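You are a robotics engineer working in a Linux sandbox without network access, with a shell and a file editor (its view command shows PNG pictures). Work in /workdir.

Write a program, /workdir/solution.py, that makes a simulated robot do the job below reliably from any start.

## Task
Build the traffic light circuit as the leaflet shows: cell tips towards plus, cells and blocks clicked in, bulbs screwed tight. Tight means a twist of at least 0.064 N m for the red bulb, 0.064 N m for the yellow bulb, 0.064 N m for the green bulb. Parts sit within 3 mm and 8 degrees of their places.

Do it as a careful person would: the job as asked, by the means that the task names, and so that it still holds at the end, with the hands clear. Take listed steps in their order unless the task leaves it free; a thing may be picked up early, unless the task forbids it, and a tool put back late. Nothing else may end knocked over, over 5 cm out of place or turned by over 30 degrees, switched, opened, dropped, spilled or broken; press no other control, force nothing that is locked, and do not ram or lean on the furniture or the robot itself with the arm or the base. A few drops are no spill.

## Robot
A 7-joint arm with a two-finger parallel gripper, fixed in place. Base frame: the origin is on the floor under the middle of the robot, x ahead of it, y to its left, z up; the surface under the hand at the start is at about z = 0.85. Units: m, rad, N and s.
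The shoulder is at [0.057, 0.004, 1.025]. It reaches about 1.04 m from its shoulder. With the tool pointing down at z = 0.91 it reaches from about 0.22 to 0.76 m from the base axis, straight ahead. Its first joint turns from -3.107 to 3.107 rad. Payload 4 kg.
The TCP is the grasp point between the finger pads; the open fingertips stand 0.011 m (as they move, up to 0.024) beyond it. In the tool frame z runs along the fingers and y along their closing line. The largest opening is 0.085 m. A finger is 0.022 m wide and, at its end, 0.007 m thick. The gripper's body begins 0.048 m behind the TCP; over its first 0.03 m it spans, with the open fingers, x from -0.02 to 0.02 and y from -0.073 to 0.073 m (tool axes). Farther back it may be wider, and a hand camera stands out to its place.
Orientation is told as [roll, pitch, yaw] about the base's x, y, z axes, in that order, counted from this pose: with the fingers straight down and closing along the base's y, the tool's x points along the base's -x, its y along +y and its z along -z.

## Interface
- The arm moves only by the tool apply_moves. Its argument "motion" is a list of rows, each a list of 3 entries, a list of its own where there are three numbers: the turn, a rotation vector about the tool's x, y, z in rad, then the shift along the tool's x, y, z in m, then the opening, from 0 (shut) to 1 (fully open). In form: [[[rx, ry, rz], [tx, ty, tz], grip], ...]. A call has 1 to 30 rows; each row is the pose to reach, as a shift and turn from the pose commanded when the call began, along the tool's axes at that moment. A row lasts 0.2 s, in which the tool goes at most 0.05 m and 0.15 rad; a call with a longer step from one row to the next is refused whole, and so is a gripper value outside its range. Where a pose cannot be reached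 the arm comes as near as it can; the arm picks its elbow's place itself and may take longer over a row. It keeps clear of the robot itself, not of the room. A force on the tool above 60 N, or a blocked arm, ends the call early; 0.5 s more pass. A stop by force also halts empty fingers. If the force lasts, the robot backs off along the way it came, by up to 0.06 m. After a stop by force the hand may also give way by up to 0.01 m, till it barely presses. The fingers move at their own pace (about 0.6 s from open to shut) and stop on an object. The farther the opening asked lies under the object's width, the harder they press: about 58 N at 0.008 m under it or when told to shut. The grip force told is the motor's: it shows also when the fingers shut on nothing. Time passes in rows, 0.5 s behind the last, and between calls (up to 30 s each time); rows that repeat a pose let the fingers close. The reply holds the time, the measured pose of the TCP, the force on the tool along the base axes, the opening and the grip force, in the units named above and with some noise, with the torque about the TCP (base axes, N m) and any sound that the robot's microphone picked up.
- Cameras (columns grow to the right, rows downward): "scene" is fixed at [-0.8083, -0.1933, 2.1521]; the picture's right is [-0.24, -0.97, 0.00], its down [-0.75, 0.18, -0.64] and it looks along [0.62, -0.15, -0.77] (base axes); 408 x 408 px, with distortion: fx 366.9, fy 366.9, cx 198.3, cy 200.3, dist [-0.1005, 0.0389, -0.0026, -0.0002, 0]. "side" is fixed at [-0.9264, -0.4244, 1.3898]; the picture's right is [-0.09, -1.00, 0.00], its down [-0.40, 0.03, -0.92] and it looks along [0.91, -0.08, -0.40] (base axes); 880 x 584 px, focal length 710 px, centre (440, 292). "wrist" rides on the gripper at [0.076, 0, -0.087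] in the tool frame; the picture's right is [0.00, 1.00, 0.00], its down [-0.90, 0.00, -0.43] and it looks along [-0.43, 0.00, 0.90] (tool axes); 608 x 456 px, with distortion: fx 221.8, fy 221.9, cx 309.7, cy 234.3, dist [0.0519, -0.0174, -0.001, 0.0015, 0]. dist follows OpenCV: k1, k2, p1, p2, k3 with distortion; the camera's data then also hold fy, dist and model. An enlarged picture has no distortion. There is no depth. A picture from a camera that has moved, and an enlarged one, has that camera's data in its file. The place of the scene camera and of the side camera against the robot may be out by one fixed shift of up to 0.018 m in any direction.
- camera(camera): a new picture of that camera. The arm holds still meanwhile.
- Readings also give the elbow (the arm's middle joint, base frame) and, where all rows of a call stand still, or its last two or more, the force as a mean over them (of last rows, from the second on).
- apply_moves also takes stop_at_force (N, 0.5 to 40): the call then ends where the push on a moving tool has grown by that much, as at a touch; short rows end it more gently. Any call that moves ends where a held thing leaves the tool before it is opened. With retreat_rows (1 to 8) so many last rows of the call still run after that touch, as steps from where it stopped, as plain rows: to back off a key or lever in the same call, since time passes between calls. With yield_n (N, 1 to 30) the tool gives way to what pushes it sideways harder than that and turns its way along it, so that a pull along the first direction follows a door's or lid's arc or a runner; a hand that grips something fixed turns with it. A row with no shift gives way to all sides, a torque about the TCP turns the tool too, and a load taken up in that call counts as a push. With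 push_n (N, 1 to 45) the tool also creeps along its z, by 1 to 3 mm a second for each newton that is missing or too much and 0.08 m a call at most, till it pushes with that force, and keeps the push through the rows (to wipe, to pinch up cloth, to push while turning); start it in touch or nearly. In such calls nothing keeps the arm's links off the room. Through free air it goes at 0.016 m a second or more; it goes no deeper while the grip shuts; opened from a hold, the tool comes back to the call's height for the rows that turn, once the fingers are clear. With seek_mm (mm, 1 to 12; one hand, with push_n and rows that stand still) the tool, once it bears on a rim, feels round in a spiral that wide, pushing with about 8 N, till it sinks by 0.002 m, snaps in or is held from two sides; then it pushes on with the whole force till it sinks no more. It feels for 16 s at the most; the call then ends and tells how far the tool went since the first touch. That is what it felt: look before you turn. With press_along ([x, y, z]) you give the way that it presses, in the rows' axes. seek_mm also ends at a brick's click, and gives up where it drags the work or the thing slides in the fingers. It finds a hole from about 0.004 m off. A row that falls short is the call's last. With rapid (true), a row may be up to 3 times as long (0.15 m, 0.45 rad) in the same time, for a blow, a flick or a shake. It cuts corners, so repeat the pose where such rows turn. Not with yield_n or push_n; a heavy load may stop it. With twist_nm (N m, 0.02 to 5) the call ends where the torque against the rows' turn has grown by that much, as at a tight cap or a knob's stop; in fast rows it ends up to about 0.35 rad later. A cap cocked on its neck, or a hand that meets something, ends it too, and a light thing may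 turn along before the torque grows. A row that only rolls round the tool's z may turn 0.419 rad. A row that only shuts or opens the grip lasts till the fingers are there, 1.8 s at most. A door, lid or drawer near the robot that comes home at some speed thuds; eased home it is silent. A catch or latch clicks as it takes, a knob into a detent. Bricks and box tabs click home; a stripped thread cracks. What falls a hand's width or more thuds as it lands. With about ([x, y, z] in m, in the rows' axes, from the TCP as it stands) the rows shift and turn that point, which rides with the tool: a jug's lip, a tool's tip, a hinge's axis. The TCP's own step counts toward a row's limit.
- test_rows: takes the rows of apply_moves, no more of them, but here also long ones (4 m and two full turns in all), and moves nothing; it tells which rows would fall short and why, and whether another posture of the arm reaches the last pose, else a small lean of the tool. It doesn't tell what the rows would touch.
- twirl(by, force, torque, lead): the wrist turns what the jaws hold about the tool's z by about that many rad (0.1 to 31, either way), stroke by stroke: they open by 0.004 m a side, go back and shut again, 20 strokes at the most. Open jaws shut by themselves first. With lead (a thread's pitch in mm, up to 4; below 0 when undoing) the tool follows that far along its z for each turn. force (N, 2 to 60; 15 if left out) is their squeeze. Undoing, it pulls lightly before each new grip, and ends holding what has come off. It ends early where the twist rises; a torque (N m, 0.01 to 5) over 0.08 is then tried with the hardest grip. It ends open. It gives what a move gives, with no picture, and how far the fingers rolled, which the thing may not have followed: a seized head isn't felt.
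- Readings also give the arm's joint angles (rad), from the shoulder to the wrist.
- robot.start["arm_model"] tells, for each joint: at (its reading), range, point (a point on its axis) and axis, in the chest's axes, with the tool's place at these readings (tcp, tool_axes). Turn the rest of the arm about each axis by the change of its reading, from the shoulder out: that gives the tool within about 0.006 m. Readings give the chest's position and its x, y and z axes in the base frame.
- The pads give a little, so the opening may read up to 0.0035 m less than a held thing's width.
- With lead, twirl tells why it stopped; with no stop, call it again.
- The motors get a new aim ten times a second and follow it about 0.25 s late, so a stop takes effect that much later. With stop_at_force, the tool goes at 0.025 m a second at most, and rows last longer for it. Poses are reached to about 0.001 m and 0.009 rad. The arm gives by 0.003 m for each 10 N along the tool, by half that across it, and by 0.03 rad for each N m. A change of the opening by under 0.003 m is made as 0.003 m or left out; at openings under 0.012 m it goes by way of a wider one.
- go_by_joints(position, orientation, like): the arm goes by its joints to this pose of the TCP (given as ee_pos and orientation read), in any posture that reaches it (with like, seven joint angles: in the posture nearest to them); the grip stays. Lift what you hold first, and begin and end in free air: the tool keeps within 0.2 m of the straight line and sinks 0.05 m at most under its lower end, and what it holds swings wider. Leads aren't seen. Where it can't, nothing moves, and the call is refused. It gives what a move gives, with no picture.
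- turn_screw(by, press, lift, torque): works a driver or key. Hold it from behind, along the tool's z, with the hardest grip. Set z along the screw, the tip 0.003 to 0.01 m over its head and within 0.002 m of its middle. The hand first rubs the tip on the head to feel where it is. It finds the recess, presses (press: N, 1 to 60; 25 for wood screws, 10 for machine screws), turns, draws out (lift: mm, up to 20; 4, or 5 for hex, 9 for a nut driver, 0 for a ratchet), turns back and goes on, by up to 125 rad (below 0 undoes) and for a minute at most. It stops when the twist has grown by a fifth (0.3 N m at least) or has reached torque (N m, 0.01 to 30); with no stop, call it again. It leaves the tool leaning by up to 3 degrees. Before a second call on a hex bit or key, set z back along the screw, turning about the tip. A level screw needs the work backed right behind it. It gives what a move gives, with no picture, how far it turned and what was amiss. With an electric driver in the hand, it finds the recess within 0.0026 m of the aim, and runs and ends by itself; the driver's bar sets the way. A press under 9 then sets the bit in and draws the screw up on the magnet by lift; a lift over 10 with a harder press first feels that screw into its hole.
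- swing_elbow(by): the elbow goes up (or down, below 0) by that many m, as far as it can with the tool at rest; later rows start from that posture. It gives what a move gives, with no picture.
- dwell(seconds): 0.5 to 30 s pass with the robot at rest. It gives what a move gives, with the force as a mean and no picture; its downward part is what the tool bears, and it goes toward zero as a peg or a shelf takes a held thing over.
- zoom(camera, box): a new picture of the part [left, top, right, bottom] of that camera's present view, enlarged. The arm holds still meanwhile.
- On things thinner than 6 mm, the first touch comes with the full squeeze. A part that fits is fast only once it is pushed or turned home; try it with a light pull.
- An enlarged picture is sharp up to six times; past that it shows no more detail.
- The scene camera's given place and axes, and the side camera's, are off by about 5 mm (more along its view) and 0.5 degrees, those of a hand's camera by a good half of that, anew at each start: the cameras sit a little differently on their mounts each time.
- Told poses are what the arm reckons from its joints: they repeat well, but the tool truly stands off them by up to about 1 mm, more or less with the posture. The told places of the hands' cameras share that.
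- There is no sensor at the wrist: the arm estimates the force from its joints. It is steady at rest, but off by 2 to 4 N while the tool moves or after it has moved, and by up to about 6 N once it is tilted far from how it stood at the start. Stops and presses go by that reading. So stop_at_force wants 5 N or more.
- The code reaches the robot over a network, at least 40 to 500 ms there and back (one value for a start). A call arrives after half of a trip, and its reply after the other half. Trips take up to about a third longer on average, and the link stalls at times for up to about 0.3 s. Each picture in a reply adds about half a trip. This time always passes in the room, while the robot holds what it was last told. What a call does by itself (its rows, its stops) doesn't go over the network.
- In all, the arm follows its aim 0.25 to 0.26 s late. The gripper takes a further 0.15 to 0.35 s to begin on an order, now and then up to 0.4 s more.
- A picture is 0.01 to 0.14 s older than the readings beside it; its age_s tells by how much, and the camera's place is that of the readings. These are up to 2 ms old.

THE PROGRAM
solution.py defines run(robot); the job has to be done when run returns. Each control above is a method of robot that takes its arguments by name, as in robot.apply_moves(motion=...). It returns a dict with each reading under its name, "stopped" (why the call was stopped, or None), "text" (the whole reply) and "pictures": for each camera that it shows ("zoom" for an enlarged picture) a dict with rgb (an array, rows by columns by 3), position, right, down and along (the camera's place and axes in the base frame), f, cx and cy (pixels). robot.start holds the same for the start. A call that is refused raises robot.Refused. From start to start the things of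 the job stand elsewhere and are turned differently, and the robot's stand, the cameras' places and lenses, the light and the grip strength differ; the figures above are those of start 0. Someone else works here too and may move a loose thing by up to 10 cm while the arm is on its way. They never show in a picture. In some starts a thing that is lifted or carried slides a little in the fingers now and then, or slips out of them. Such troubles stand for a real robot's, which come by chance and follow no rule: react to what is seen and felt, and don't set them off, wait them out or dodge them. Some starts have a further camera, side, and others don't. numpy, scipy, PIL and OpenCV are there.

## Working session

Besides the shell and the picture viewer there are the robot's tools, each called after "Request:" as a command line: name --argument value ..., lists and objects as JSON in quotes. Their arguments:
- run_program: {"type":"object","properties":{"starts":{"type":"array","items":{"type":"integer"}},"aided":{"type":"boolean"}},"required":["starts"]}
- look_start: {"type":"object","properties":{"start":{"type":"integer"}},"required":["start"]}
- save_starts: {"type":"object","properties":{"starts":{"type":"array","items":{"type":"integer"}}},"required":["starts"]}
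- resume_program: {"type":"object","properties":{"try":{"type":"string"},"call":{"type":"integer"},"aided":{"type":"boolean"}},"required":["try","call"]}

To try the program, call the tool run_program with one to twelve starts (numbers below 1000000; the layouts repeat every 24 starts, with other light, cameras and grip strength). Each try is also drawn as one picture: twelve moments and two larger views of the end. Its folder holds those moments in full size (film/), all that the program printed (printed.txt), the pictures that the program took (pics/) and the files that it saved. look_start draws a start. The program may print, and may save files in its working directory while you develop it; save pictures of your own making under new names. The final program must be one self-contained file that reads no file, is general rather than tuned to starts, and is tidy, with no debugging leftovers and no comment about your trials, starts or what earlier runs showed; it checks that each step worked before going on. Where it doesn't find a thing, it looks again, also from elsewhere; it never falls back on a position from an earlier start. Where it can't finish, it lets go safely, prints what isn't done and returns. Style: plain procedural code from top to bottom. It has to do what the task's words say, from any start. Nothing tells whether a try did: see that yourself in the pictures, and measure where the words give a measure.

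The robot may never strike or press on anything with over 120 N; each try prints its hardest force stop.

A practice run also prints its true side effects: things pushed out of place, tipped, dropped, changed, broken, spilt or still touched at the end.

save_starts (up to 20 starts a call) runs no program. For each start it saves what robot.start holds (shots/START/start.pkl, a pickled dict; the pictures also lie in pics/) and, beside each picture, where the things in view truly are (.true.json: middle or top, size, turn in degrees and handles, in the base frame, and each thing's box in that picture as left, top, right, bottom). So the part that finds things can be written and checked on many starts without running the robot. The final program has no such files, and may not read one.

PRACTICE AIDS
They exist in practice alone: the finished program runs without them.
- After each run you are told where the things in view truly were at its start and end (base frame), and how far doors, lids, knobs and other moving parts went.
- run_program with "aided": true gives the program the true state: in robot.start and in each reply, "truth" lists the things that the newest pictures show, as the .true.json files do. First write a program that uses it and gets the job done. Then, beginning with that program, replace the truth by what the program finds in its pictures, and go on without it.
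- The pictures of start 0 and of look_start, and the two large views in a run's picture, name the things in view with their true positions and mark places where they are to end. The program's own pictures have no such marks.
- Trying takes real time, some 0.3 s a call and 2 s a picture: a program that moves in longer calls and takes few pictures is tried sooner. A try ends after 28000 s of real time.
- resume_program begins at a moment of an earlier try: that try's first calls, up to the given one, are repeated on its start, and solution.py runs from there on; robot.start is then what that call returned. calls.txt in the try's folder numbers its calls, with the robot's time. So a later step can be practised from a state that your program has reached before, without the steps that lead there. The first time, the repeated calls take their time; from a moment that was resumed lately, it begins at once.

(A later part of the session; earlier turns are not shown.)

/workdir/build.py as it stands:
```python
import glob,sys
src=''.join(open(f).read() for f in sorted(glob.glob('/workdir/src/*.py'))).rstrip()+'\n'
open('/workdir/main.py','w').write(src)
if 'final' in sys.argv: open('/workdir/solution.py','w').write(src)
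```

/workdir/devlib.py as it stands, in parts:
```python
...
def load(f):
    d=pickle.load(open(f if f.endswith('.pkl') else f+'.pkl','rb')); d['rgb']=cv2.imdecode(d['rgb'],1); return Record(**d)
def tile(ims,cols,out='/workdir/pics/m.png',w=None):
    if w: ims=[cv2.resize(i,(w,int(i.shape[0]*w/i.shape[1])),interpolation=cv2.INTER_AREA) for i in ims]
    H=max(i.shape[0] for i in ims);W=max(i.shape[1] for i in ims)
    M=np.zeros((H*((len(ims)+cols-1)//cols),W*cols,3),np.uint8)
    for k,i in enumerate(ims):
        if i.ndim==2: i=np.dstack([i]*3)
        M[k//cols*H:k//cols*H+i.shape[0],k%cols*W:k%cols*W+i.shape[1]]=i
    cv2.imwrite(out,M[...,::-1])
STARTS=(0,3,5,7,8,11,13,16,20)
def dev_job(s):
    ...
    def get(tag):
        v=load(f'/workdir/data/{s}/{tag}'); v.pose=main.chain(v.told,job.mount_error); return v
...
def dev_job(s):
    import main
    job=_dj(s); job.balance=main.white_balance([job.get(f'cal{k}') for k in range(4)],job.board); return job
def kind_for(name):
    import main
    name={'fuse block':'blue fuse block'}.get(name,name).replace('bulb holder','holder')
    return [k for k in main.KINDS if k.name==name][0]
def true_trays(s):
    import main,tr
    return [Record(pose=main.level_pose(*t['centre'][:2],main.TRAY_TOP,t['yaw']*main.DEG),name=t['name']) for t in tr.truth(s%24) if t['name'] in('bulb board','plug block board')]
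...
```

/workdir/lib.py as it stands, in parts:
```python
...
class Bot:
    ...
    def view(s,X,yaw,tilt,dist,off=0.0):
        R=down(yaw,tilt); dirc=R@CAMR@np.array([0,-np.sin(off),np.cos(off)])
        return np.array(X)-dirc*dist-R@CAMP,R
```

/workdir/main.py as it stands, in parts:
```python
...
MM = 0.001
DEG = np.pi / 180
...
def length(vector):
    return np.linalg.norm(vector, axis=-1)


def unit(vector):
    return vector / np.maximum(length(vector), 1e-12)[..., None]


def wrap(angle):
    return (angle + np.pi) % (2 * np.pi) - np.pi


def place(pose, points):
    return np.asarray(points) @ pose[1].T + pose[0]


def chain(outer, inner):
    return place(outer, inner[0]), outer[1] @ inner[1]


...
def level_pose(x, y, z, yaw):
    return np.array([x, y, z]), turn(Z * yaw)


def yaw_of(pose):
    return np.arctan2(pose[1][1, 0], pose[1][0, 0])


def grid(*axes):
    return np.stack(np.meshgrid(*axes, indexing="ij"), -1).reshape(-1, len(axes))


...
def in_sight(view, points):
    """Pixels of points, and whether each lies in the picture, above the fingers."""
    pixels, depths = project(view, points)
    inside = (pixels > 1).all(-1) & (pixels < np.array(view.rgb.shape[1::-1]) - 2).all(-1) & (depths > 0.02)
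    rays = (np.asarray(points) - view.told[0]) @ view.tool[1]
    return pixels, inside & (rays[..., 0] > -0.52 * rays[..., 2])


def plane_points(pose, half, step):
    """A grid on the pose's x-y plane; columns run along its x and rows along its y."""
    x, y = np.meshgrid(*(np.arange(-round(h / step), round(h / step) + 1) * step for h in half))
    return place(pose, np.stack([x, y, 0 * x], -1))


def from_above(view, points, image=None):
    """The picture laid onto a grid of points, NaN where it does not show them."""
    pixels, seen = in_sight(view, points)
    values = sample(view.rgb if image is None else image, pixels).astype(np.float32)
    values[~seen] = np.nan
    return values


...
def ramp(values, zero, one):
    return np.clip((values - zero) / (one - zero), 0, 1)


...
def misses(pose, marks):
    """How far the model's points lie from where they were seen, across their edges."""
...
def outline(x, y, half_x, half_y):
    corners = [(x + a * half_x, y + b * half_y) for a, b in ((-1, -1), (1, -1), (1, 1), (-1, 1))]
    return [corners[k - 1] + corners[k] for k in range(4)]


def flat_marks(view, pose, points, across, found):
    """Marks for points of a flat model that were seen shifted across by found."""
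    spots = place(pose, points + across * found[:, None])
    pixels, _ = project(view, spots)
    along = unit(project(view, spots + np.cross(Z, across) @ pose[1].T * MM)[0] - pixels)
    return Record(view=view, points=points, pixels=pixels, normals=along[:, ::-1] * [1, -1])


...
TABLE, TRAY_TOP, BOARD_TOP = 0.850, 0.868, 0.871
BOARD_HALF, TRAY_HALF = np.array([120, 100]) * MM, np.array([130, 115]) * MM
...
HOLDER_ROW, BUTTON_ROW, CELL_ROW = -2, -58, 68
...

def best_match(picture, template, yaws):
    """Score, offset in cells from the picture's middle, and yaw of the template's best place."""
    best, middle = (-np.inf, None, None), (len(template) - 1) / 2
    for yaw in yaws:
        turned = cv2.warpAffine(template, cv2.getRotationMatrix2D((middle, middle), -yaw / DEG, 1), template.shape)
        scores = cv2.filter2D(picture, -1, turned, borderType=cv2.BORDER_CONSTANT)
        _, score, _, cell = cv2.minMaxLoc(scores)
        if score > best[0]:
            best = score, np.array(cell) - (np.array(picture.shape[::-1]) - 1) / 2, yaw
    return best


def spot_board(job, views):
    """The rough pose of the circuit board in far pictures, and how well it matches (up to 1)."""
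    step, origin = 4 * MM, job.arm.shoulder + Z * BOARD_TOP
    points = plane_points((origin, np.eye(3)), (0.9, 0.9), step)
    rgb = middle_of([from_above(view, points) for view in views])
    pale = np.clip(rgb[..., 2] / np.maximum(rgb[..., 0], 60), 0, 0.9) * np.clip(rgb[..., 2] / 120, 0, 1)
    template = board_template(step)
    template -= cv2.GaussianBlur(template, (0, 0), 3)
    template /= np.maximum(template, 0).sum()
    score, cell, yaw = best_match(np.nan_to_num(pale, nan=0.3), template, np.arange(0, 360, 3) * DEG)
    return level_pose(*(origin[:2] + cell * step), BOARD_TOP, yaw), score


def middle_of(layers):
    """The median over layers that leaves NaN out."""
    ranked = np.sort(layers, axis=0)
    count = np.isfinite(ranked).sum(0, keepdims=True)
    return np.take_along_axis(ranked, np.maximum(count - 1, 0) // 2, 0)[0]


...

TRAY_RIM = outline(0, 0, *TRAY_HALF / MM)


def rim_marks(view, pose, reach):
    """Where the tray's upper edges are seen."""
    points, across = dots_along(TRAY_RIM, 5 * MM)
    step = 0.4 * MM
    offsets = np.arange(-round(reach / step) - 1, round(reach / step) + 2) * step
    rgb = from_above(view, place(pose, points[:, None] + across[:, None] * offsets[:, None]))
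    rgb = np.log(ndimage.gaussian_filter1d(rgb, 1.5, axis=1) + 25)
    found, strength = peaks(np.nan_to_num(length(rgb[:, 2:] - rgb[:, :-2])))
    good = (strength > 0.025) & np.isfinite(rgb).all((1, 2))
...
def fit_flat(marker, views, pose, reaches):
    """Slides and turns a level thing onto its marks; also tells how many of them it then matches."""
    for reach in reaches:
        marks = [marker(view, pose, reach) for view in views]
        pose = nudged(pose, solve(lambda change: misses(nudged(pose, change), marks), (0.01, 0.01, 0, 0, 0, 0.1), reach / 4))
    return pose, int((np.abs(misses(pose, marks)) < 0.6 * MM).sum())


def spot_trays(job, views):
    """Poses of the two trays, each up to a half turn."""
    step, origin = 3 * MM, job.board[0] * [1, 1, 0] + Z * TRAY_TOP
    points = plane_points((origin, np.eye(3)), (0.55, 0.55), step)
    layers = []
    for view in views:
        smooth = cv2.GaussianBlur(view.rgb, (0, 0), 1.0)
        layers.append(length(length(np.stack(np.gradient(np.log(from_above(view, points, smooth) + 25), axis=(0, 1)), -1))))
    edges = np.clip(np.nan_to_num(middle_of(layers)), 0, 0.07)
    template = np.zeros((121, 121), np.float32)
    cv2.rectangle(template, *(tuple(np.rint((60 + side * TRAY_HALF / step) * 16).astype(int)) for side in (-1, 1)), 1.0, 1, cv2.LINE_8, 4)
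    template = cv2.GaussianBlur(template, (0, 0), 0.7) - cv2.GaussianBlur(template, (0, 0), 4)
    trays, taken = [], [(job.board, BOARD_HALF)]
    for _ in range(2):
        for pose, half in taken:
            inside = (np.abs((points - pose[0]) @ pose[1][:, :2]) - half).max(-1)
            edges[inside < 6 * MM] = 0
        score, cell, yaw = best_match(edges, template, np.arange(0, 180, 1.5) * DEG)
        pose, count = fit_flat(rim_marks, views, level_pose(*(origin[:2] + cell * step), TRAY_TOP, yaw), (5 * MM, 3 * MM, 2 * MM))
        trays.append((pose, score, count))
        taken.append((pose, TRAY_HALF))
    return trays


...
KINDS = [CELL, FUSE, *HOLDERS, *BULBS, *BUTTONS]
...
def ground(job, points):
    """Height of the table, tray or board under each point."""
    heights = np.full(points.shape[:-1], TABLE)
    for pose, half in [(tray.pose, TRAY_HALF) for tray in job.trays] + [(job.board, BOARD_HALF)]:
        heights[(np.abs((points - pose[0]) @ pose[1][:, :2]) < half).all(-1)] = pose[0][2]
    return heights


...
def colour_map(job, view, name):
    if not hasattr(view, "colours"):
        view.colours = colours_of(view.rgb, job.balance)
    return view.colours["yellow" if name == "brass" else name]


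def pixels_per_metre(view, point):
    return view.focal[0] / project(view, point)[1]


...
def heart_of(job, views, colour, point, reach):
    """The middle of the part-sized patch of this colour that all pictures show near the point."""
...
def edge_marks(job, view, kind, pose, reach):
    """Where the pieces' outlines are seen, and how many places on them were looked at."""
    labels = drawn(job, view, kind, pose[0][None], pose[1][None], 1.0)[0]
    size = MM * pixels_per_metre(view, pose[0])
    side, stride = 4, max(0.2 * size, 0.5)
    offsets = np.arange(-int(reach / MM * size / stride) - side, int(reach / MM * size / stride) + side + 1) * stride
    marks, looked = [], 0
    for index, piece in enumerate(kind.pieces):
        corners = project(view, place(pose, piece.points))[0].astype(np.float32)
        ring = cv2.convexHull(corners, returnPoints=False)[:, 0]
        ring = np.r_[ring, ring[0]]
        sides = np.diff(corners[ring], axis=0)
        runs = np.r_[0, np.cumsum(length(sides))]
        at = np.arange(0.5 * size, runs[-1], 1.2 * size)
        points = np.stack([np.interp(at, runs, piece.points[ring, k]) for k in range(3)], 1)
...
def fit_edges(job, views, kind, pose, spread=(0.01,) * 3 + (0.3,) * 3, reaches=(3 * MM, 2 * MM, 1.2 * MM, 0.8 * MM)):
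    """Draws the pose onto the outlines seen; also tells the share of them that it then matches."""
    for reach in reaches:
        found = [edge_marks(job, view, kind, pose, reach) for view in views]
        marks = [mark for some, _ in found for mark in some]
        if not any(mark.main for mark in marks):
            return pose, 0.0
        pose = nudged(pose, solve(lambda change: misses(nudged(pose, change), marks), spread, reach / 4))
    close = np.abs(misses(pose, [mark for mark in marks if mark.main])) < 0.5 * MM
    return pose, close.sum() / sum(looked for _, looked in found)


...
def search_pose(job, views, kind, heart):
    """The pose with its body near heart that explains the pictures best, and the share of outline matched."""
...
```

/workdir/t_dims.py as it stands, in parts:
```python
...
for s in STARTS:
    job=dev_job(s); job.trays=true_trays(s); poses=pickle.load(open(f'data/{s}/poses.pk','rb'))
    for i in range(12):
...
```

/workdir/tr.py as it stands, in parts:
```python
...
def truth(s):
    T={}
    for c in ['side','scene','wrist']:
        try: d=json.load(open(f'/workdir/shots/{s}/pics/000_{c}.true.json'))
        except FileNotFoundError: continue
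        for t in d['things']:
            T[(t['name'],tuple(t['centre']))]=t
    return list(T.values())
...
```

View /workdir/pics/m.png

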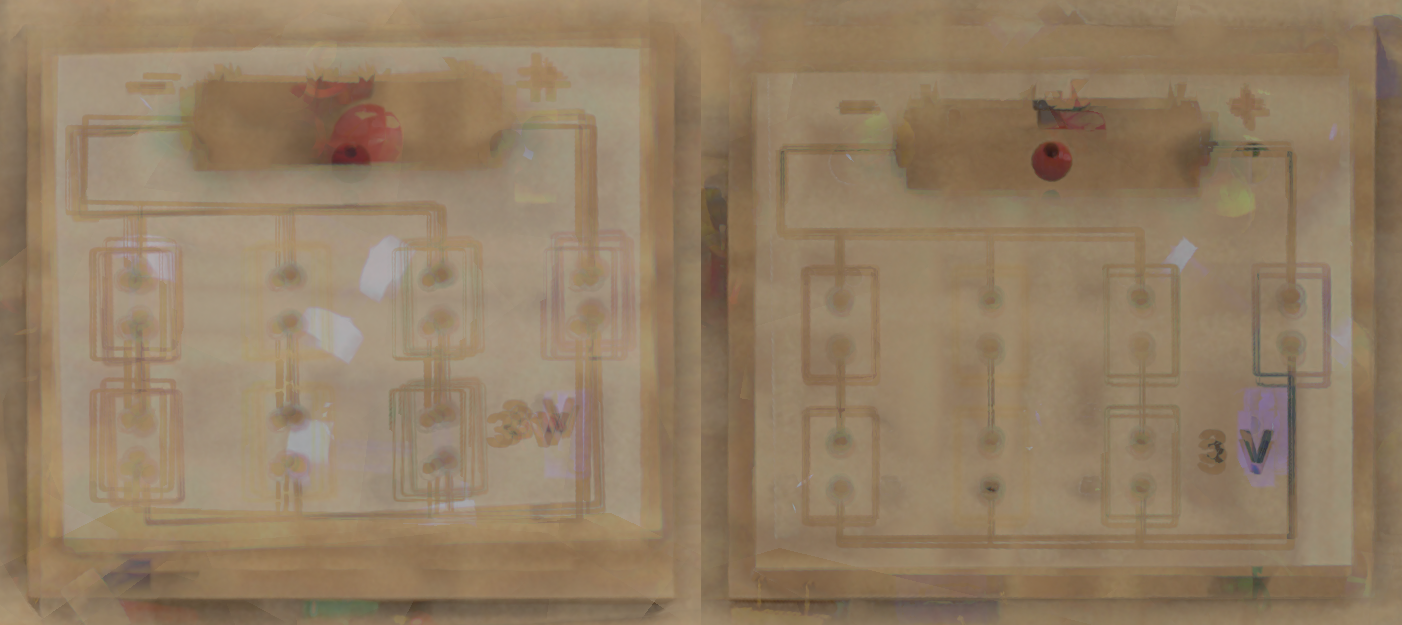

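```bash
cd /workdir && python3 - <<'E'
s=open('src/40_boards.py').read()
a=s.index('def best_match'); b=s.index('def spot_board')
s=s[:a]+'''def best_match(pairs, yaws):
    """Score, offset in cells from the middle, and yaw at which the templates fit their pictures best."""
    best = -np.inf, None, None
    for yaw in yaws:
        scores = 0
        for picture, template in pairs:
            spin = cv2.getRotationMatrix2D(((len(template) - 1) / 2,) * 2, -yaw / DEG, 1)
            turned = cv2.warpAffine(template, spin, template.shape)
            scores = scores + cv2.filter2D(picture, -1, turned, borderType=cv2.BORDER_CONSTANT)
        _, score, _, cell = cv2.minMaxLoc(scores)
        if score > best[0]:
            best = score, np.array(cell) - (np.array(scores.shape[::-1]) - 1) / 2, yaw
    return best


'''+s[b:]
s=s.replace("best_match(np.nan_to_num(pale, nan=0.3), template, np","best_match([(np.nan_to_num(pale, nan=0.3), template)], np")
open('src/40_boards.py','w').write(s)
s=open('src/45_trays.py').read()
a=s.index('def spot_trays')
s=s[:a]+'''def covers(pose, half, points):
    return (np.abs((points - pose[0]) @ pose[1][:, :2]) < half).all(-1)


def spot_trays(job, views):
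    """Poses of the two trays, each up to a half turn, and how well each matches (up to 2)."""
    step, origin = 3 * MM, job.board[0] * [1, 1, 0] + Z * TRAY_TOP
    points = plane_points((origin, np.eye(3)), (0.55, 0.55), step)
    tones = [np.log(from_above(view, points, cv2.GaussianBlur(view.rgb, (0, 0), 1.0)) + 25) for view in views]
    edges = middle_of([length(length(np.stack(np.gradient(tone, axis=(0, 1)), -1))) for tone in tones])
    edges = ramp(np.nan_to_num(edges), 0.02, 0.08)
    wood = np.nan_to_num(middle_of([from_above(view, points, colour_map(job, view, "wood")) for view in views]), nan=0.7)
    wood[covers(job.board, BOARD_HALF, points)] = -5
    face = covers((np.zeros(3), np.eye(3)), TRAY_HALF, plane_points((np.zeros(3), np.eye(3)), (0.18, 0.18), step))
    face = face.astype(np.float32)
    rim = length(np.stack(np.gradient(face), -1))
    trays = []
    for _ in range(2):
        score, cell, yaw = best_match([(edges, rim / rim.sum()), (wood, face / face.sum())], np.arange(0, 180, 2) * DEG)
        pose, count = fit_flat(rim_marks, views, level_pose(*(origin[:2] + cell * step), TRAY_TOP, yaw), (5 * MM, 3 * MM, 2 * MM))
        trays.append((pose, score, count))
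        wood[covers(pose, TRAY_HALF, points)] = -5
    return trays


'''
open('src/45_trays.py','w').write(s)
E
cat >> devlib.py <<'E'
TRAYS={0:[(.509,-.099,-135),(.091,-.503,-138)],5:[(.461,.202,-93),(.48,-.39,-90)],7:[(.509,-.099,-135),(.096,-.518,-134)],8:[(.58,-.241,-135),(.17,-.651,-135)],11:[(.686,-.134,-135),(.276,-.545,-135)],13:[(.58,-.099,-135),(.17,-.509,-135)],16:[(.651,-.170,-135),(.24,-.58,-135)],20:[(.6,-.098,-139),(.17,-.509,-135)]}
E
python3 build.py; rm -f pics/m.png; python3 - <<'E'
from devlib import *
from main import *
import time
L={}
for s in STARTS:
    job=dev_job(s); V=[job.get(f'sz{k}') for k in range(10)]; t0=time.time()
    T=true_trays(s); keep_=[]
    for pose,score,count in spot_trays(job,V):
        name='plug' if np.cross(job.board[0]-job.arm.shoulder,pose[0]-job.board[0])[2]>0 else 'bulb'
        yaw=yaw_of(pose)+(np.pi if pose[1][:,1]@(job.board[0]*[1,1,0])<0 else 0)
        p=level_pose(*pose[0],yaw); keep_.append((name,p))
        print(s,name,pose[0][:2].round(4),round(wrap(yaw)/DEG,1),round(score,2),count,end=' | ')
        L.setdefault(name,[]).append(middle_of([from_above(v,plane_points(p,(0.14,0.125),0.4*MM)) for v in V])*job.balance)
    print(round(time.time()-t0,1)); pickle.dump(keep_,open(f'data/{s}/trays.pk','wb'))
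ims=[np.clip(np.nan_to_num(np.nanpercentile([l/np.nanmedian(l)*110 for l in L[k]],50,axis=0)),0,255).astype(np.uint8) for k in L]
tile([i[::-1] for i in ims],2)
for k,im in zip(L,ims):
    g=im[...,0].astype(float); d=cv2.GaussianBlur(g,(0,0),25)-g
    lab,n=ndimage.label(d>28)
    for j in range(1,n+1):
        yy,xx=np.nonzero(lab==j); x,y=xx.mean()*0.4-140,yy.mean()*0.4-124.8
        if 15<len(xx)<1500 and abs(x)<120 and abs(y)<105: print(k[:4],round(x,1),round(y,1),'d',round(2*np.sqrt(len(xx)/np.pi)*0.4,1),end='; ')
E
```

```text
0 bulb [ 0.0901 -0.5024] -137.5 1.76 362 | 0 plug [ 0.5088 -0.0984] -135.2 1.63 272 | 3.9
3 bulb [ 0.4298 -0.3399] -90.1 1.88 303 | 3 plug [0.4301 0.2395] -90.0 1.65 225 | 3.6
5 bulb [ 0.4796 -0.3893] -90.0 1.85 431 | 5 plug [0.46   0.2023] -93.5 1.54 233 | 3.5
7 bulb [ 0.0975 -0.518 ] -134.4 1.83 371 | 7 plug [ 0.5101 -0.0983] -135.0 1.67 285 | 3.6
8 bulb [ 0.1714 -0.6498] -135.0 1.86 425 | 8 plug [ 0.5812 -0.2392] -134.9 1.82 489 | 3.5
11 bulb [ 0.2753 -0.546 ] -135.0 1.84 506 | 11 plug [ 0.6511 -0.1003] -134.9 1.72 238 | 3.6
13 bulb [ 0.1685 -0.5085] -135.1 1.83 318 | 13 plug [ 0.5792 -0.0994] -135.1 1.79 356 | 3.6
16 bulb [ 0.2421 -0.5795] -134.9 1.84 409 | 16 plug [ 0.6515 -0.1694] -134.9 1.78 398 | 3.4
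20 bulb [ 0.1697 -0.508 ] -134.9 1.82 342 | 20 plug [ 0.5987 -0.0974] -138.5 1.79 378 | 3.3
bulb -104.7 -70.2 d 5.7; bulb 15.5 -69.7 d 6.7; bulb -64.9 -70.3 d 5.4; bulb -25.0 -70.3 d 5.4; bulb 15.3 -39.5 d 5.9; bulb -104.6 -39.4 d 5.9; bulb -65.1 -39.7 d 5.1; bulb -24.8 -39.4 d 5.7; bulb 93.5 -39.0 d 3.0; bulb 89.6 -37.4 d 2.6; bulb 92.0 -30.4 d 7.3; bulb -79.9 60.1 d 15.4; bulb 0.0 60.0 d 15.5; bulb 89.3 77.0 d 10.4; plug -80.0 -64.6 d 6.4; plug 80.1 -64.1 d 6.3; plug -79.9 -45.4 d 6.4; plug 0.1 -45.2 d 6.3; plug 79.9 -45.1 d 6.0; plug -80.3 40.0 d 16.5; plug -0.1 45.6 d 5.8; plug 79.9 45.8 d 5.9; plug -71.0 53.7 d 2.6; plug -89.5 60.4 d 7.4; plug -72.6 68.2 d 11.0; plug 0.0 64.5 d 6.1; plug 79.9 64.6 d 6.2; plug -87.3 76.6 d 5.7; plug -75.2 77.3 d 5.3; 
```

View /workdir/pics/m.png

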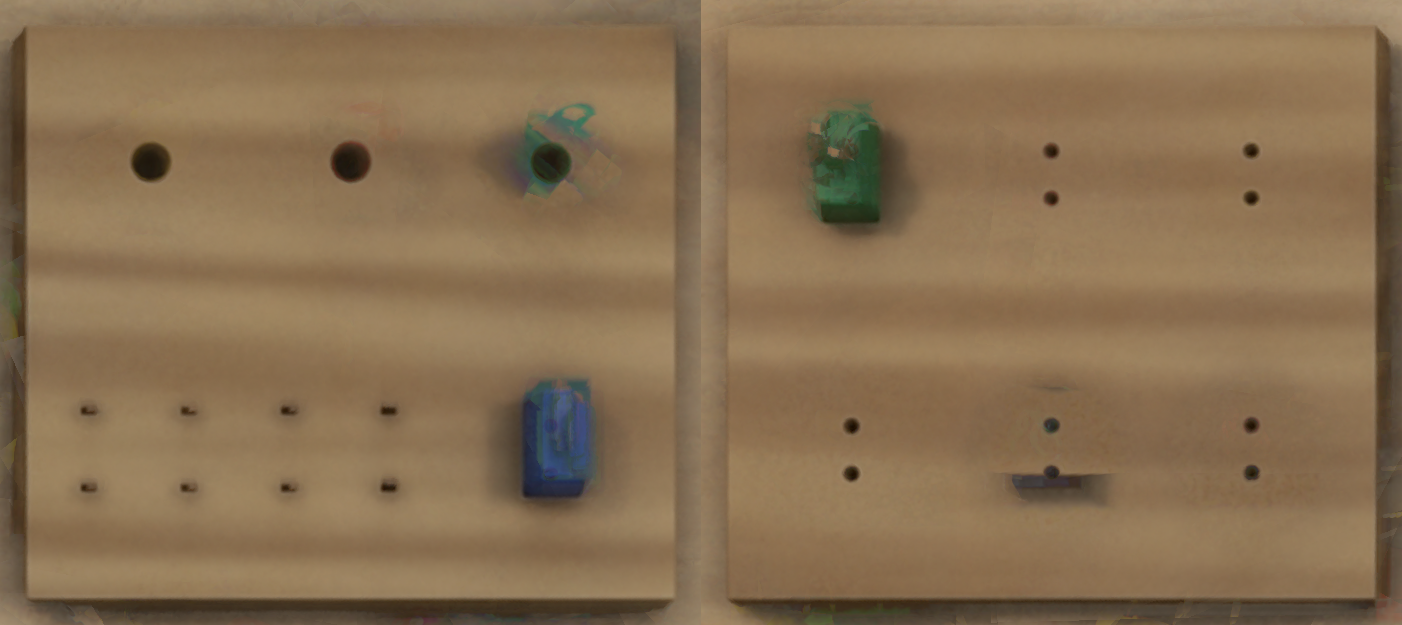

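```bash
cd /workdir && python3 - <<'E'
s=open('src/45_trays.py').read()
a=s.index('def spot_trays')
s=s[:a]+'''def spot_trays(job, views):
    """The two trays, found by their rims, their wood and their holes, or None."""
    step, origin = 2.5 * MM, job.board[0] * [1, 1, 0] + Z * TRAY_TOP
    points = plane_points((origin, np.eye(3)), (0.55, 0.55), step)
    tones = [np.log(from_above(view, points, cv2.GaussianBlur(view.rgb, (0, 0), 0.8)) + 25) for view in views]
    edges = middle_of([length(length(np.stack(np.gradient(tone, axis=(0, 1)), -1))) for tone in tones])
    edges = ramp(np.nan_to_num(edges), 0.02, 0.07)
    wood = np.nan_to_num(middle_of([from_above(view, points, colour_map(job, view, "wood")) for view in views]), nan=0.7)
    dips = np.nan_to_num(middle_of([cv2.blur(tone[..., 0], (9, 9)) - tone[..., 0] for tone in tones]))
    spots = cv2.dilate(np.maximum(ramp(dips, 0.05, 0.2), 1 - wood), np.ones((2, 2)))
    wood[covers(job.board, BOARD_HALF, points)] = -5
    cells = plane_points((np.zeros(3), np.eye(3)), (0.18, 0.18), step)
    face = (np.abs(cells[..., :2]) < TRAY_HALF).all(-1).astype(np.float32)
    rim = length(np.stack(np.gradient(face), -1))
    trays = []
    for plan in (BULB_TRAY, PLUG_TRAY):
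        holes = sum(length(cells - spot) < 2.6 * MM for spot in [*holes_of(plan)[0], *plan.nubs]).astype(np.float32)
        pairs = [(edges, rim / rim.sum()), (wood, 2 * face / face.sum()), (spots, holes / holes.sum())]
        score, cell, yaw = best_match(pairs, np.arange(0, plan.turns, 2) * DEG)
        if score < 2.9:
            return None
        pose, _ = fit_flat(rim_marks, views, level_pose(*(origin[:2] + cell * step), TRAY_TOP, yaw), (4 * MM, 3 * MM, 2 * MM))
        trays.append(Record(pose=pose, plan=plan, score=score))
        wood[covers(pose, TRAY_HALF, points)] = -5
    return trays


def hole_marks(view, tray, pose, reach):
    """Where the tray's open holes are seen."""
    points, across, found, step = [], [], [], 0.25 * MM
    for middle, radius in zip(*holes_of(tray.plan)):
        cells = plane_points((np.zeros(3), np.eye(3)), (radius + 2.5 * MM,) * 2, step)
        disc = np.where(length(cells) < radius, 0, 1).astype(np.float32)
        patch = from_above(view, plane_points((place(pose, middle), pose[1]), (radius + 2.5 * MM + reach,) * 2, step))[..., 0]
        if np.isfinite(patch).all():
            _, score, _, cell = cv2.minMaxLoc(cv2.matchTemplate(np.minimum(patch, 0.8 * np.median(patch)), disc, cv2.TM_CCOEFF_NORMED))
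            if score > 0.75:
                points += [middle, middle]
                across += [X, Y]
                found += list(np.array(cell) * step - reach)
    return flat_marks(view, pose, np.reshape(points, (-1, 3)), np.reshape(across, (-1, 3)), np.array(found))


'''
s=s.replace('''TRAY_RIM = outline(0, 0, *TRAY_HALF / MM)
''','''TRAY_RIM = outline(0, 0, *TRAY_HALF / MM)
PLUG_TRAY = Record(blocks=grid([-80, 0, 80], [-55, 55], [0]) * MM, bulbs=[], nubs=[], turns=180)
BULB_TRAY = Record(blocks=grid([80], [-55], [0]) * MM, bulbs=grid([-80, 0, 80], [60], [0]) * MM,
                   nubs=grid([-105, -65, -25, 15], [-70, -40], [0]) * MM, turns=360)


def holes_of(plan):
    """Middles and radii of a tray's holes."""
    pins = [spot + Y * side * 9.5 * MM for spot in plan.blocks for side in (-1, 1)]
    return [*pins, *plan.bulbs], [3 * MM] * len(pins) + [7.5 * MM] * len(plan.bulbs)
''')
open('src/45_trays.py','w').write(s)
s=open('src/50_parts.py').read()
s=s.replace("heights[(np.abs((points - pose[0]) @ pose[1][:, :2]) < half).all(-1)] = pose[0][2]","heights[covers(pose, half, points)] = pose[0][2]")
open('src/50_parts.py','w').write(s)
E
python3 build.py; python3 - <<'E'
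from devlib import *
from main import *
import time
for s in STARTS:
    job=dev_job(s); V=[job.get(f'sz{k}') for k in range(10)]; t0=time.time()
    T=spot_trays(job,V); pickle.dump([t.pose for t in T],open(f'data/{s}/trays.pk','wb'))
    for t in T:
        p,c=fit_flat(lambda v,p,r:hole_marks(v,t,p,r),V,t.pose,(3*MM,2*MM))
        print(s,t.pose[0][:2].round(4),round(wrap(yaw_of(t.pose))/DEG,1),round(t.score,2),((p[0]-t.pose[0])*1000).round(1)[:2],c,end=' | ')
    print(round(time.time()-t0,1))
E
cat >> devlib.py <<'E'
def true_trays(s):
    import main
    return [Record(pose=p,plan=pl) for p,pl in zip(pickle.load(open(f'/workdir/data/{s}/trays.pk','rb')),(main.BULB_TRAY,main.PLUG_TRAY))]
E
```

```text
0 [ 0.0864 -0.5058] -137.5 2.96 [0. 0.] 0 | 0 [ 0.5088 -0.0984] 44.8 3.07 [ 0.3 -0.1] 28 | 6.3Traceback (most recent call last):
  File "<stdin>", line 6, in <module>
TypeError: 'NoneType' object is not iterable
```

```bash
cd /workdir && sed -i 's/if score < 2.9:/if score < 2.3:/' src/45_trays.py && python3 build.py; rm -f pics/m.png; python3 - <<'E'
from devlib import *
from main import *
import main
ims=[]
bm=main.best_match
def spy(pairs,yaws):
    if len(yaws)>100: ims.extend([(np.clip(p[0],0,1)*255).astype(np.uint8)[30:-30,30:-30] for p in pairs])
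    r=bm(pairs,yaws); print(r); return r
main.best_match=spy
for s in (0,3,11):
    job=dev_job(s); V=[job.get(f'sz{k}') for k in range(10)]
    T=spot_trays(job,V); print([(t.pose[0].round(4),yaw_of(t.pose)/DEG) for t in T])
tile(ims,3,w=500)
E
```

```text
(2.9599039554595947, array([-88., -74.]), np.float64(3.8746309394274117))
(3.07413387298584, array([82., 90.]), np.float64(0.8028514559173916))
[(array([ 0.0864, -0.5058,  0.868 ]), np.float64(-137.54713571387273)), (array([ 0.5088, -0.0984,  0.868 ]), np.float64(44.829787363354875))]
(2.9637064933776855, array([   0., -116.]), np.float64(4.71238898038469))
(2.7245473861694336, array([  0., 116.]), np.float64(1.5707963267948966))
[(array([ 0.4298, -0.3399,  0.868 ]), np.float64(-90.08286813570632)), (array([0.4301, 0.2395, 0.868 ]), np.float64(90.051242227426))]
(2.976518154144287, array([-79., -94.]), np.float64(0.8028514559173916))
(3.1384148597717285, array([85., 70.]), np.float64(0.8028514559173916))
[(array([ 0.2753, -0.546 ,  0.868 ]), np.float64(44.967265815926126)), (array([ 0.6864, -0.1354,  0.868 ]), np.float64(45.060030312806994))]
```

View /workdir/pics/m.png

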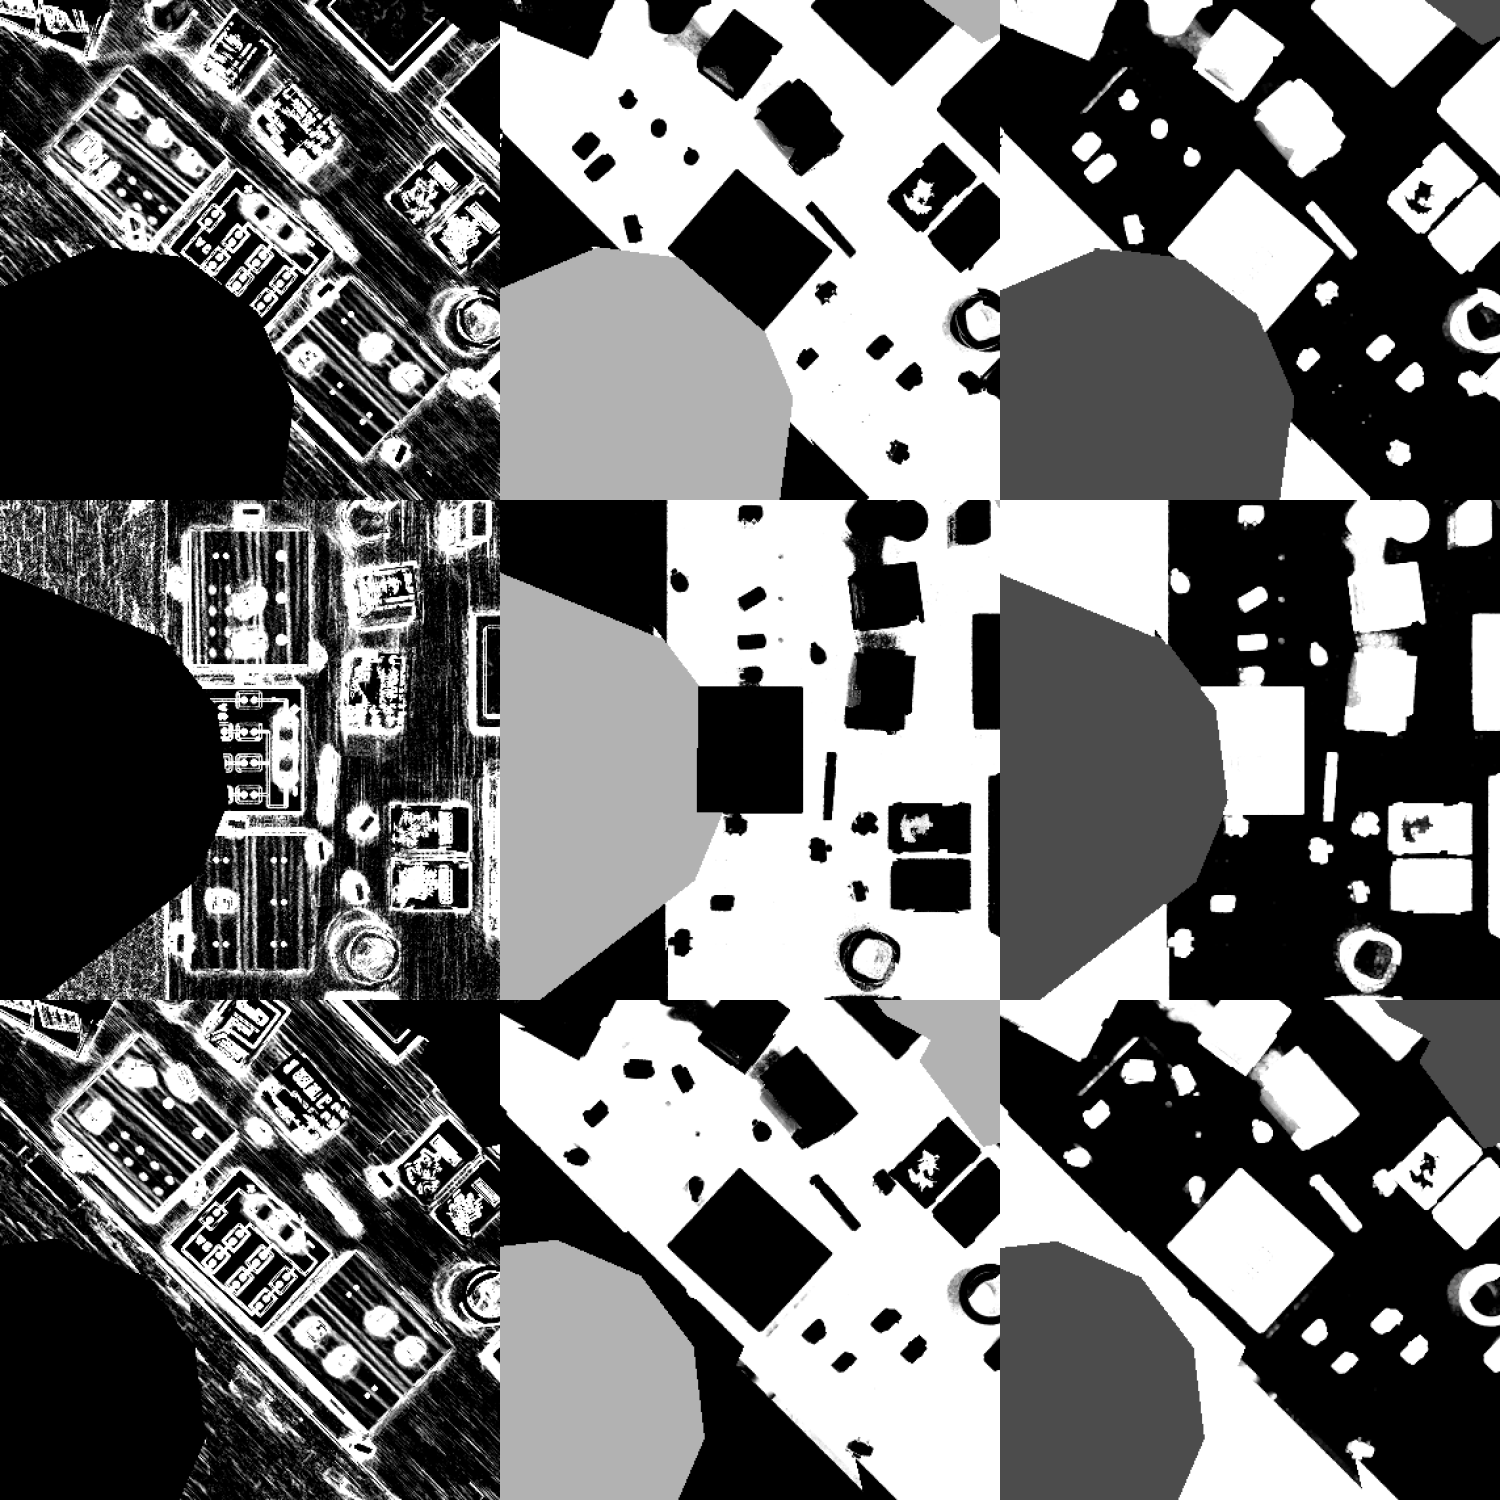

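```bash
cd /workdir && sed -i 's/cv2.blur(tone\[..., 0\], (9, 9))/cv2.GaussianBlur(tone[..., 0], (0, 0), 3)/; s/ramp(np.nan_to_num(edges), 0.02, 0.07)/ramp(np.nan_to_num(edges), 0.03, 0.12)/; s/spots = cv2.dilate(np.maximum(ramp(dips, 0.05, 0.2), 1 - wood), np.ones((2, 2)))/spots = np.maximum(ramp(dips, 0.04, 0.16), 0.7 - 0.7 * wood)/; s/< 2.6 \* MM for spot/< 2 * MM for spot/' src/45_trays.py && python3 build.py; python3 - <<'E'
from devlib import *
from main import *
import time
for s in STARTS:
    job=dev_job(s); V=[job.get(f'sz{k}') for k in range(10)]; t0=time.time()
    T=spot_trays(job,V); pickle.dump([t.pose for t in T],open(f'data/{s}/trays.pk','wb'))
    for t in T:
        p,c=fit_flat(lambda v,p,r:hole_marks(v,t,p,r),V,t.pose,(3*MM,2*MM))
        print(s,t.pose[0][:2].round(4),round(wrap(yaw_of(t.pose))/DEG,1),round(t.score,2),((p[0]-t.pose[0])*1000).round(1)[:2],c,end=' | ')
    print(round(time.time()-t0,1))
E
```

```text
0 [ 0.0901 -0.5024] -137.5 3.18 [0. 0.] 0 | 0 [ 0.5088 -0.0984] 44.8 3.09 [ 0.3 -0.1] 28 | 6.1
3 [ 0.4298 -0.3399] -90.1 3.69 [ 0.2 -0.2] 24 | 3 [0.4301 0.2395] 90.1 3.28 [ 0. -0.] 44 | 6.1
5 [ 0.4796 -0.3893] -90.0 3.61 [ 0.1 -0. ] 10 | 5 [0.46   0.2023] 86.5 2.91 [ 0.6 -0.1] 12 | 6.0
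7 [ 0.0975 -0.518 ] -134.4 3.41 [ 0.2 -0.1] 6 | 7 [ 0.5101 -0.0983] 45.0 3.27 [ 0.1 -0.2] 44 | 6.0
8 [ 0.1714 -0.6498] -135.0 3.38 [-0.3  0. ] 24 | 8 [ 0.5812 -0.2392] 45.1 3.34 [ 0.3 -0.1] 40 | 5.9
11 [ 0.2753 -0.546 ] -135.0 3.34 [ 0.6 -0.6] 11 | 11 [ 0.685  -0.1351] 44.2 3.05 [ 1.8 -0.3] 24 | 5.9
13 [ 0.1686 -0.5085] -135.1 3.39 [-0.2 -0. ] 8 | 13 [ 0.5792 -0.0994] 44.9 3.34 [ 0.3 -0.1] 58 | 5.8
16 [ 0.2421 -0.5795] -134.9 3.45 [ 0. -0.] 13 | 16 [ 0.6515 -0.1694] 45.1 3.25 [0.2 0. ] 46 | 5.9
20 [ 0.1697 -0.508 ] -134.9 3.46 [ 0.  -0.2] 18 | 20 [ 0.5987 -0.0974] 41.5 3.27 [-0.2  0.2] 17 | 5.7
```

```bash
cd /workdir
python3 - <<'E'
s=open('/workdir/src/50_parts.py').read()
s=s.replace('''    close = np.abs(misses(pose, [mark for mark in marks if mark.main])) < 0.5 * MM
''','''    slack = max(0.5 * MM, 0.7 / pixels_per_metre(views[0], pose[0]))
    close = np.abs(misses(pose, [mark for mark in marks if mark.main])) < slack
''')
s=s.replace('''    offsets = np.arange(-int(reach / MM * size / stride) - side, int(reach / MM * size / stride) + side + 1) * stride
''','''    count = max(int(reach / MM * size / stride), 3) + side
    offsets = np.arange(-count, count + 1) * stride
''')
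s+='''def cropped(job, view, point, radius):
    """The part of a picture round a point, or None if the picture does not show it."""
    pixel, seen = in_sight(view, point)
    if not (seen and in_sight(view, point + 0.5 * radius * unit(grid(*[[-1.0, 1.0]] * 3)))[1].all()):
        return None
    low = np.maximum(pixel - radius * pixels_per_metre(view, point), 0).astype(int)
    high = (pixel + radius * pixels_per_metre(view, point)).astype(int)
    box = slice(low[1], high[1]), slice(low[0], high[0])
    colour_map(job, view, "wood")
    return Record(**{**vars(view), "rgb": view.rgb[box], "centre": view.centre - low,
                     "colours": {name: values[box] for name, values in view.colours.items()}})


def patches(job, views, colour):
    """Points where the pictures show a part-sized patch of this colour, the likeliest first."""
    step = 3 * MM
    points = plane_points((job.board[0] + Z * 2 * MM, np.eye(3)), (0.7, 0.7), step)
    has = np.nan_to_num(middle_of([from_above(view, points, colour_map(job, view, colour)) for view in views]))
    if colour == "black":
        has[covers(chain(job.board, level_pose(0, CELL_ROW * MM, 0, 0)), (0.068, 0.024), points)] = 0
    score = cv2.GaussianBlur(has, (0, 0), 7 * MM / step) - 1.3 * cv2.GaussianBlur(has, (0, 0), 24 * MM / step)
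    found = (score == cv2.dilate(score, np.ones((11, 11)))) & (score > 0.1)
    found &= length((points - job.arm.shoulder)[..., :2]) < 0.9
    return points[found][np.argsort(-score[found])]


def widest_spread(views, point, count):
    """Of the views, those that see the point sharpest and from the most different sides."""
    chosen = []
    while len(chosen) < min(count, len(views)):
        def worth(view):
            gaps = [length(unit(view.pose[0] - point) - unit(other.pose[0] - point)) for other in chosen]
            return min(gaps + [0.5]) * pixels_per_metre(view, point) ** 2
        chosen.append(max(views, key=worth))
    return chosen


def identify(job, views, kinds, point):
    """The part of these kinds, all of one body colour, that best explains the patch at the point."""
    views = widest_spread([crop for crop in (cropped(job, view, point, 0.05) for view in views) if crop], point, 3)
    if len(views) < 2:
        return None
    heart = heart_of(job, views, kinds[0].pieces[0].colour, point, 0.024)
    fits = [(*search_pose(job, views, kind, heart), kind) for kind in kinds]
    pose, share, value, kind = max(fits, key=lambda fit: fit[2])
    return Record(kind=kind, pose=pose, share=share, value=value)


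'''
open('/workdir/src/50_parts.py','w').write(s)
E
python3 build.py; cat > t_find.py <<'E'
from devlib import *
from main import *
import time,sys
for s in map(int,sys.argv[1:]):
    job=dev_job(s); job.trays=true_trays(s); V=[job.get(f'sz{k}') for k in range(10)]; t0=time.time()
    P=pickle.load(open(f'data/{s}/poses.pk','rb')); T=[(kind_for(load(f'data/{s}/p{i:02d}_0').truth['name']),P[s,i]) for i in range(12)]
    got=set(); txt=''
    for colour in ('teal','blue','red','yellow','green','black'):
        kinds=[k for k in KINDS if k.pieces[0].colour==colour]; txt+='\n  '+colour+': '
        for p in patches(job,V,colour)[:7]:
            f=identify(job,V,kinds,p)
            if f is None: txt+='none; '; continue
            i=int(np.argmin([length(t[1][0]-f.pose[0]) for t in T])); d=length(T[i][1][0]-f.pose[0])
            ok=d<0.012 and T[i][0] is f.kind
            if ok: got.add(i)
            ang=np.arccos(np.clip(T[i][1][1][:,2]@f.pose[1][:,2],-1,1))/DEG
            txt+=('OK(%.0f,%.0f)'%(d*1000,ang) if ok else 'WRONGKIND' if d<0.012 else 'x'+f.kind.family[:3])+' %.2f %.0f; '%(f.share,f.value)
    print(s,'missing',[(T[i][0].name,T[i][1][0].round(2)) for i in range(12) if i not in got],round(time.time()-t0),txt)
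E
(python3 t_find.py 0 5 8 > /tmp/a.txt & python3 t_find.py 11 13 16 > /tmp/b.txt; wait); cat /tmp/a.txt /tmp/b.txt
```

```text
0 missing [('red button block', array([ 0.41, -0.12,  0.88])), ('round cell', array([ 0.08, -0.36,  0.88]))] 16 
  teal: none; OK(1,1) 0.76 873; xcel 0.21 447; none; xcel 0.14 419; xcel 0.19 388; xcel 0.16 437; 
  blue: OK(0,2) 0.74 655; xfus 0.24 513; xfus 0.30 516; none; 
  red: OK(1,7) 0.90 405; OK(0,1) 0.83 557; none; none; 
  yellow: OK(0,1) 0.63 790; OK(2,8) 0.69 403; xhol 0.29 484; xhol 0.37 653; 
  green: OK(0,8) 0.86 431; OK(2,3) 0.84 743; 
  black: OK(0,2) 0.91 749; OK(1,7) 0.64 577; xbut 0.70 323; xbut 0.14 388; none; none; none; 
5 missing [] 19 
  teal: OK(1,1) 0.81 979; OK(11,8) 0.53 696; none; xcel 0.16 467; xcel 0.17 494; xcel 0.13 407; 
  blue: OK(0,5) 0.93 908; none; xfus 0.40 617; none; xfus 0.33 524; none; 
  red: OK(1,10) 0.78 331; OK(0,1) 0.82 517; xhol 0.18 165; 
  yellow: OK(0,1) 0.74 548; OK(1,4) 0.63 537; none; xhol 0.46 593; xbul 0.10 -183; 
  green: OK(1,3) 0.78 632; OK(1,2) 0.74 584; WRONGKIND 0.64 190; 
  black: OK(1,3) 0.89 519; OK(2,8) 0.48 538; xbut 0.72 304; OK(0,0) 0.94 925; none; none; xbut 0.11 -150; 
8 missing [('red bulb', array([ 0.27, -0.74,  0.86]))] 18 
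  teal: OK(1,2) 0.84 1106; OK(1,1) 0.75 861; xcel 0.13 578; none; 
  blue: OK(0,1) 0.80 813; xfus 0.42 587; none; 
  red: OK(0,2) 0.78 618; none; xhol 0.16 111; 
  yellow: OK(2,8) 0.59 424; OK(1,1) 0.90 911; none; xhol 0.27 504; xbul 0.14 -115; none; 
  green: OK(1,0) 0.69 682; OK(0,1) 0.86 749; WRONGKIND 0.36 144; 
  black: OK(0,2) 0.92 754; OK(1,1) 0.76 771; OK(0,1) 0.89 922; none; xbut 0.24 149; none; none; 
11 missing [('yellow holder', array([ 0.73, -0.44,  0.86]))] 18 
  teal: OK(1,3) 0.71 901; OK(2,1) 0.71 931; xcel 0.10 229; none; none; none; xcel 0.17 293; 
  blue: OK(2,5) 0.93 913; none; 
  red: OK(1,3) 0.63 369; OK(2,1) 0.75 687; none; WRONGKIND 0.33 128; none; 
  yellow: none; OK(1,0) 0.86 647; xhol 0.30 552; xhol 0.31 499; none; xbul 0.08 -170; xhol 0.05 -95; 
  green: OK(2,1) 0.73 676; OK(1,2) 0.74 651; none; WRONGKIND 0.41 135; none; 
  black: OK(1,1) 0.77 493; OK(1,1) 0.92 1100; xbut 0.28 191; OK(1,2) 0.85 865; none; none; none; 
13 missing [('red holder', array([ 0.39, -0.12,  0.87]))] 17 
  teal: OK(1,2) 0.72 949; OK(1,3) 0.76 1080; xcel 0.11 261; none; none; none; xcel 0.16 267; 
  blue: OK(1,3) 0.66 629; xfus 0.12 401; xfus 0.31 481; none; 
  red: OK(1,9) 0.54 268; none; none; none; 
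  yellow: OK(1,1) 0.64 715; OK(2,5) 0.71 459; xhol 0.32 492; xhol 0.26 549; none; xbul 0.10 -220; 
  green: OK(1,1) 0.81 836; OK(2,3) 0.67 358; none; xhol 0.01 -192; 
  black: OK(0,4) 0.75 500; OK(1,1) 0.67 483; xbut 0.67 339; none; none; none; OK(1,2) 0.78 579; 
16 missing [] 20 
  teal: OK(3,1) 0.83 1077; OK(2,4) 0.58 731; none; xcel 0.12 411; none; none; 
  blue: OK(2,5) 0.89 918; xfus 0.16 463; 
  red: OK(1,14) 0.68 471; OK(0,3) 0.82 355; WRONGKIND 0.35 121; 
  yellow: OK(3,1) 0.57 487; OK(1,2) 0.82 897; xhol 0.25 480; xhol 0.32 540; xbul 0.16 -219; 
  green: OK(1,7) 0.68 493; OK(2,1) 0.72 564; WRONGKIND 0.22 105; 
  black: OK(1,0) 0.84 853; OK(1,2) 0.92 811; xbut 0.40 147; OK(1,1) 0.88 629; none; xbut 0.20 220; xbut 0.01 72; 
```

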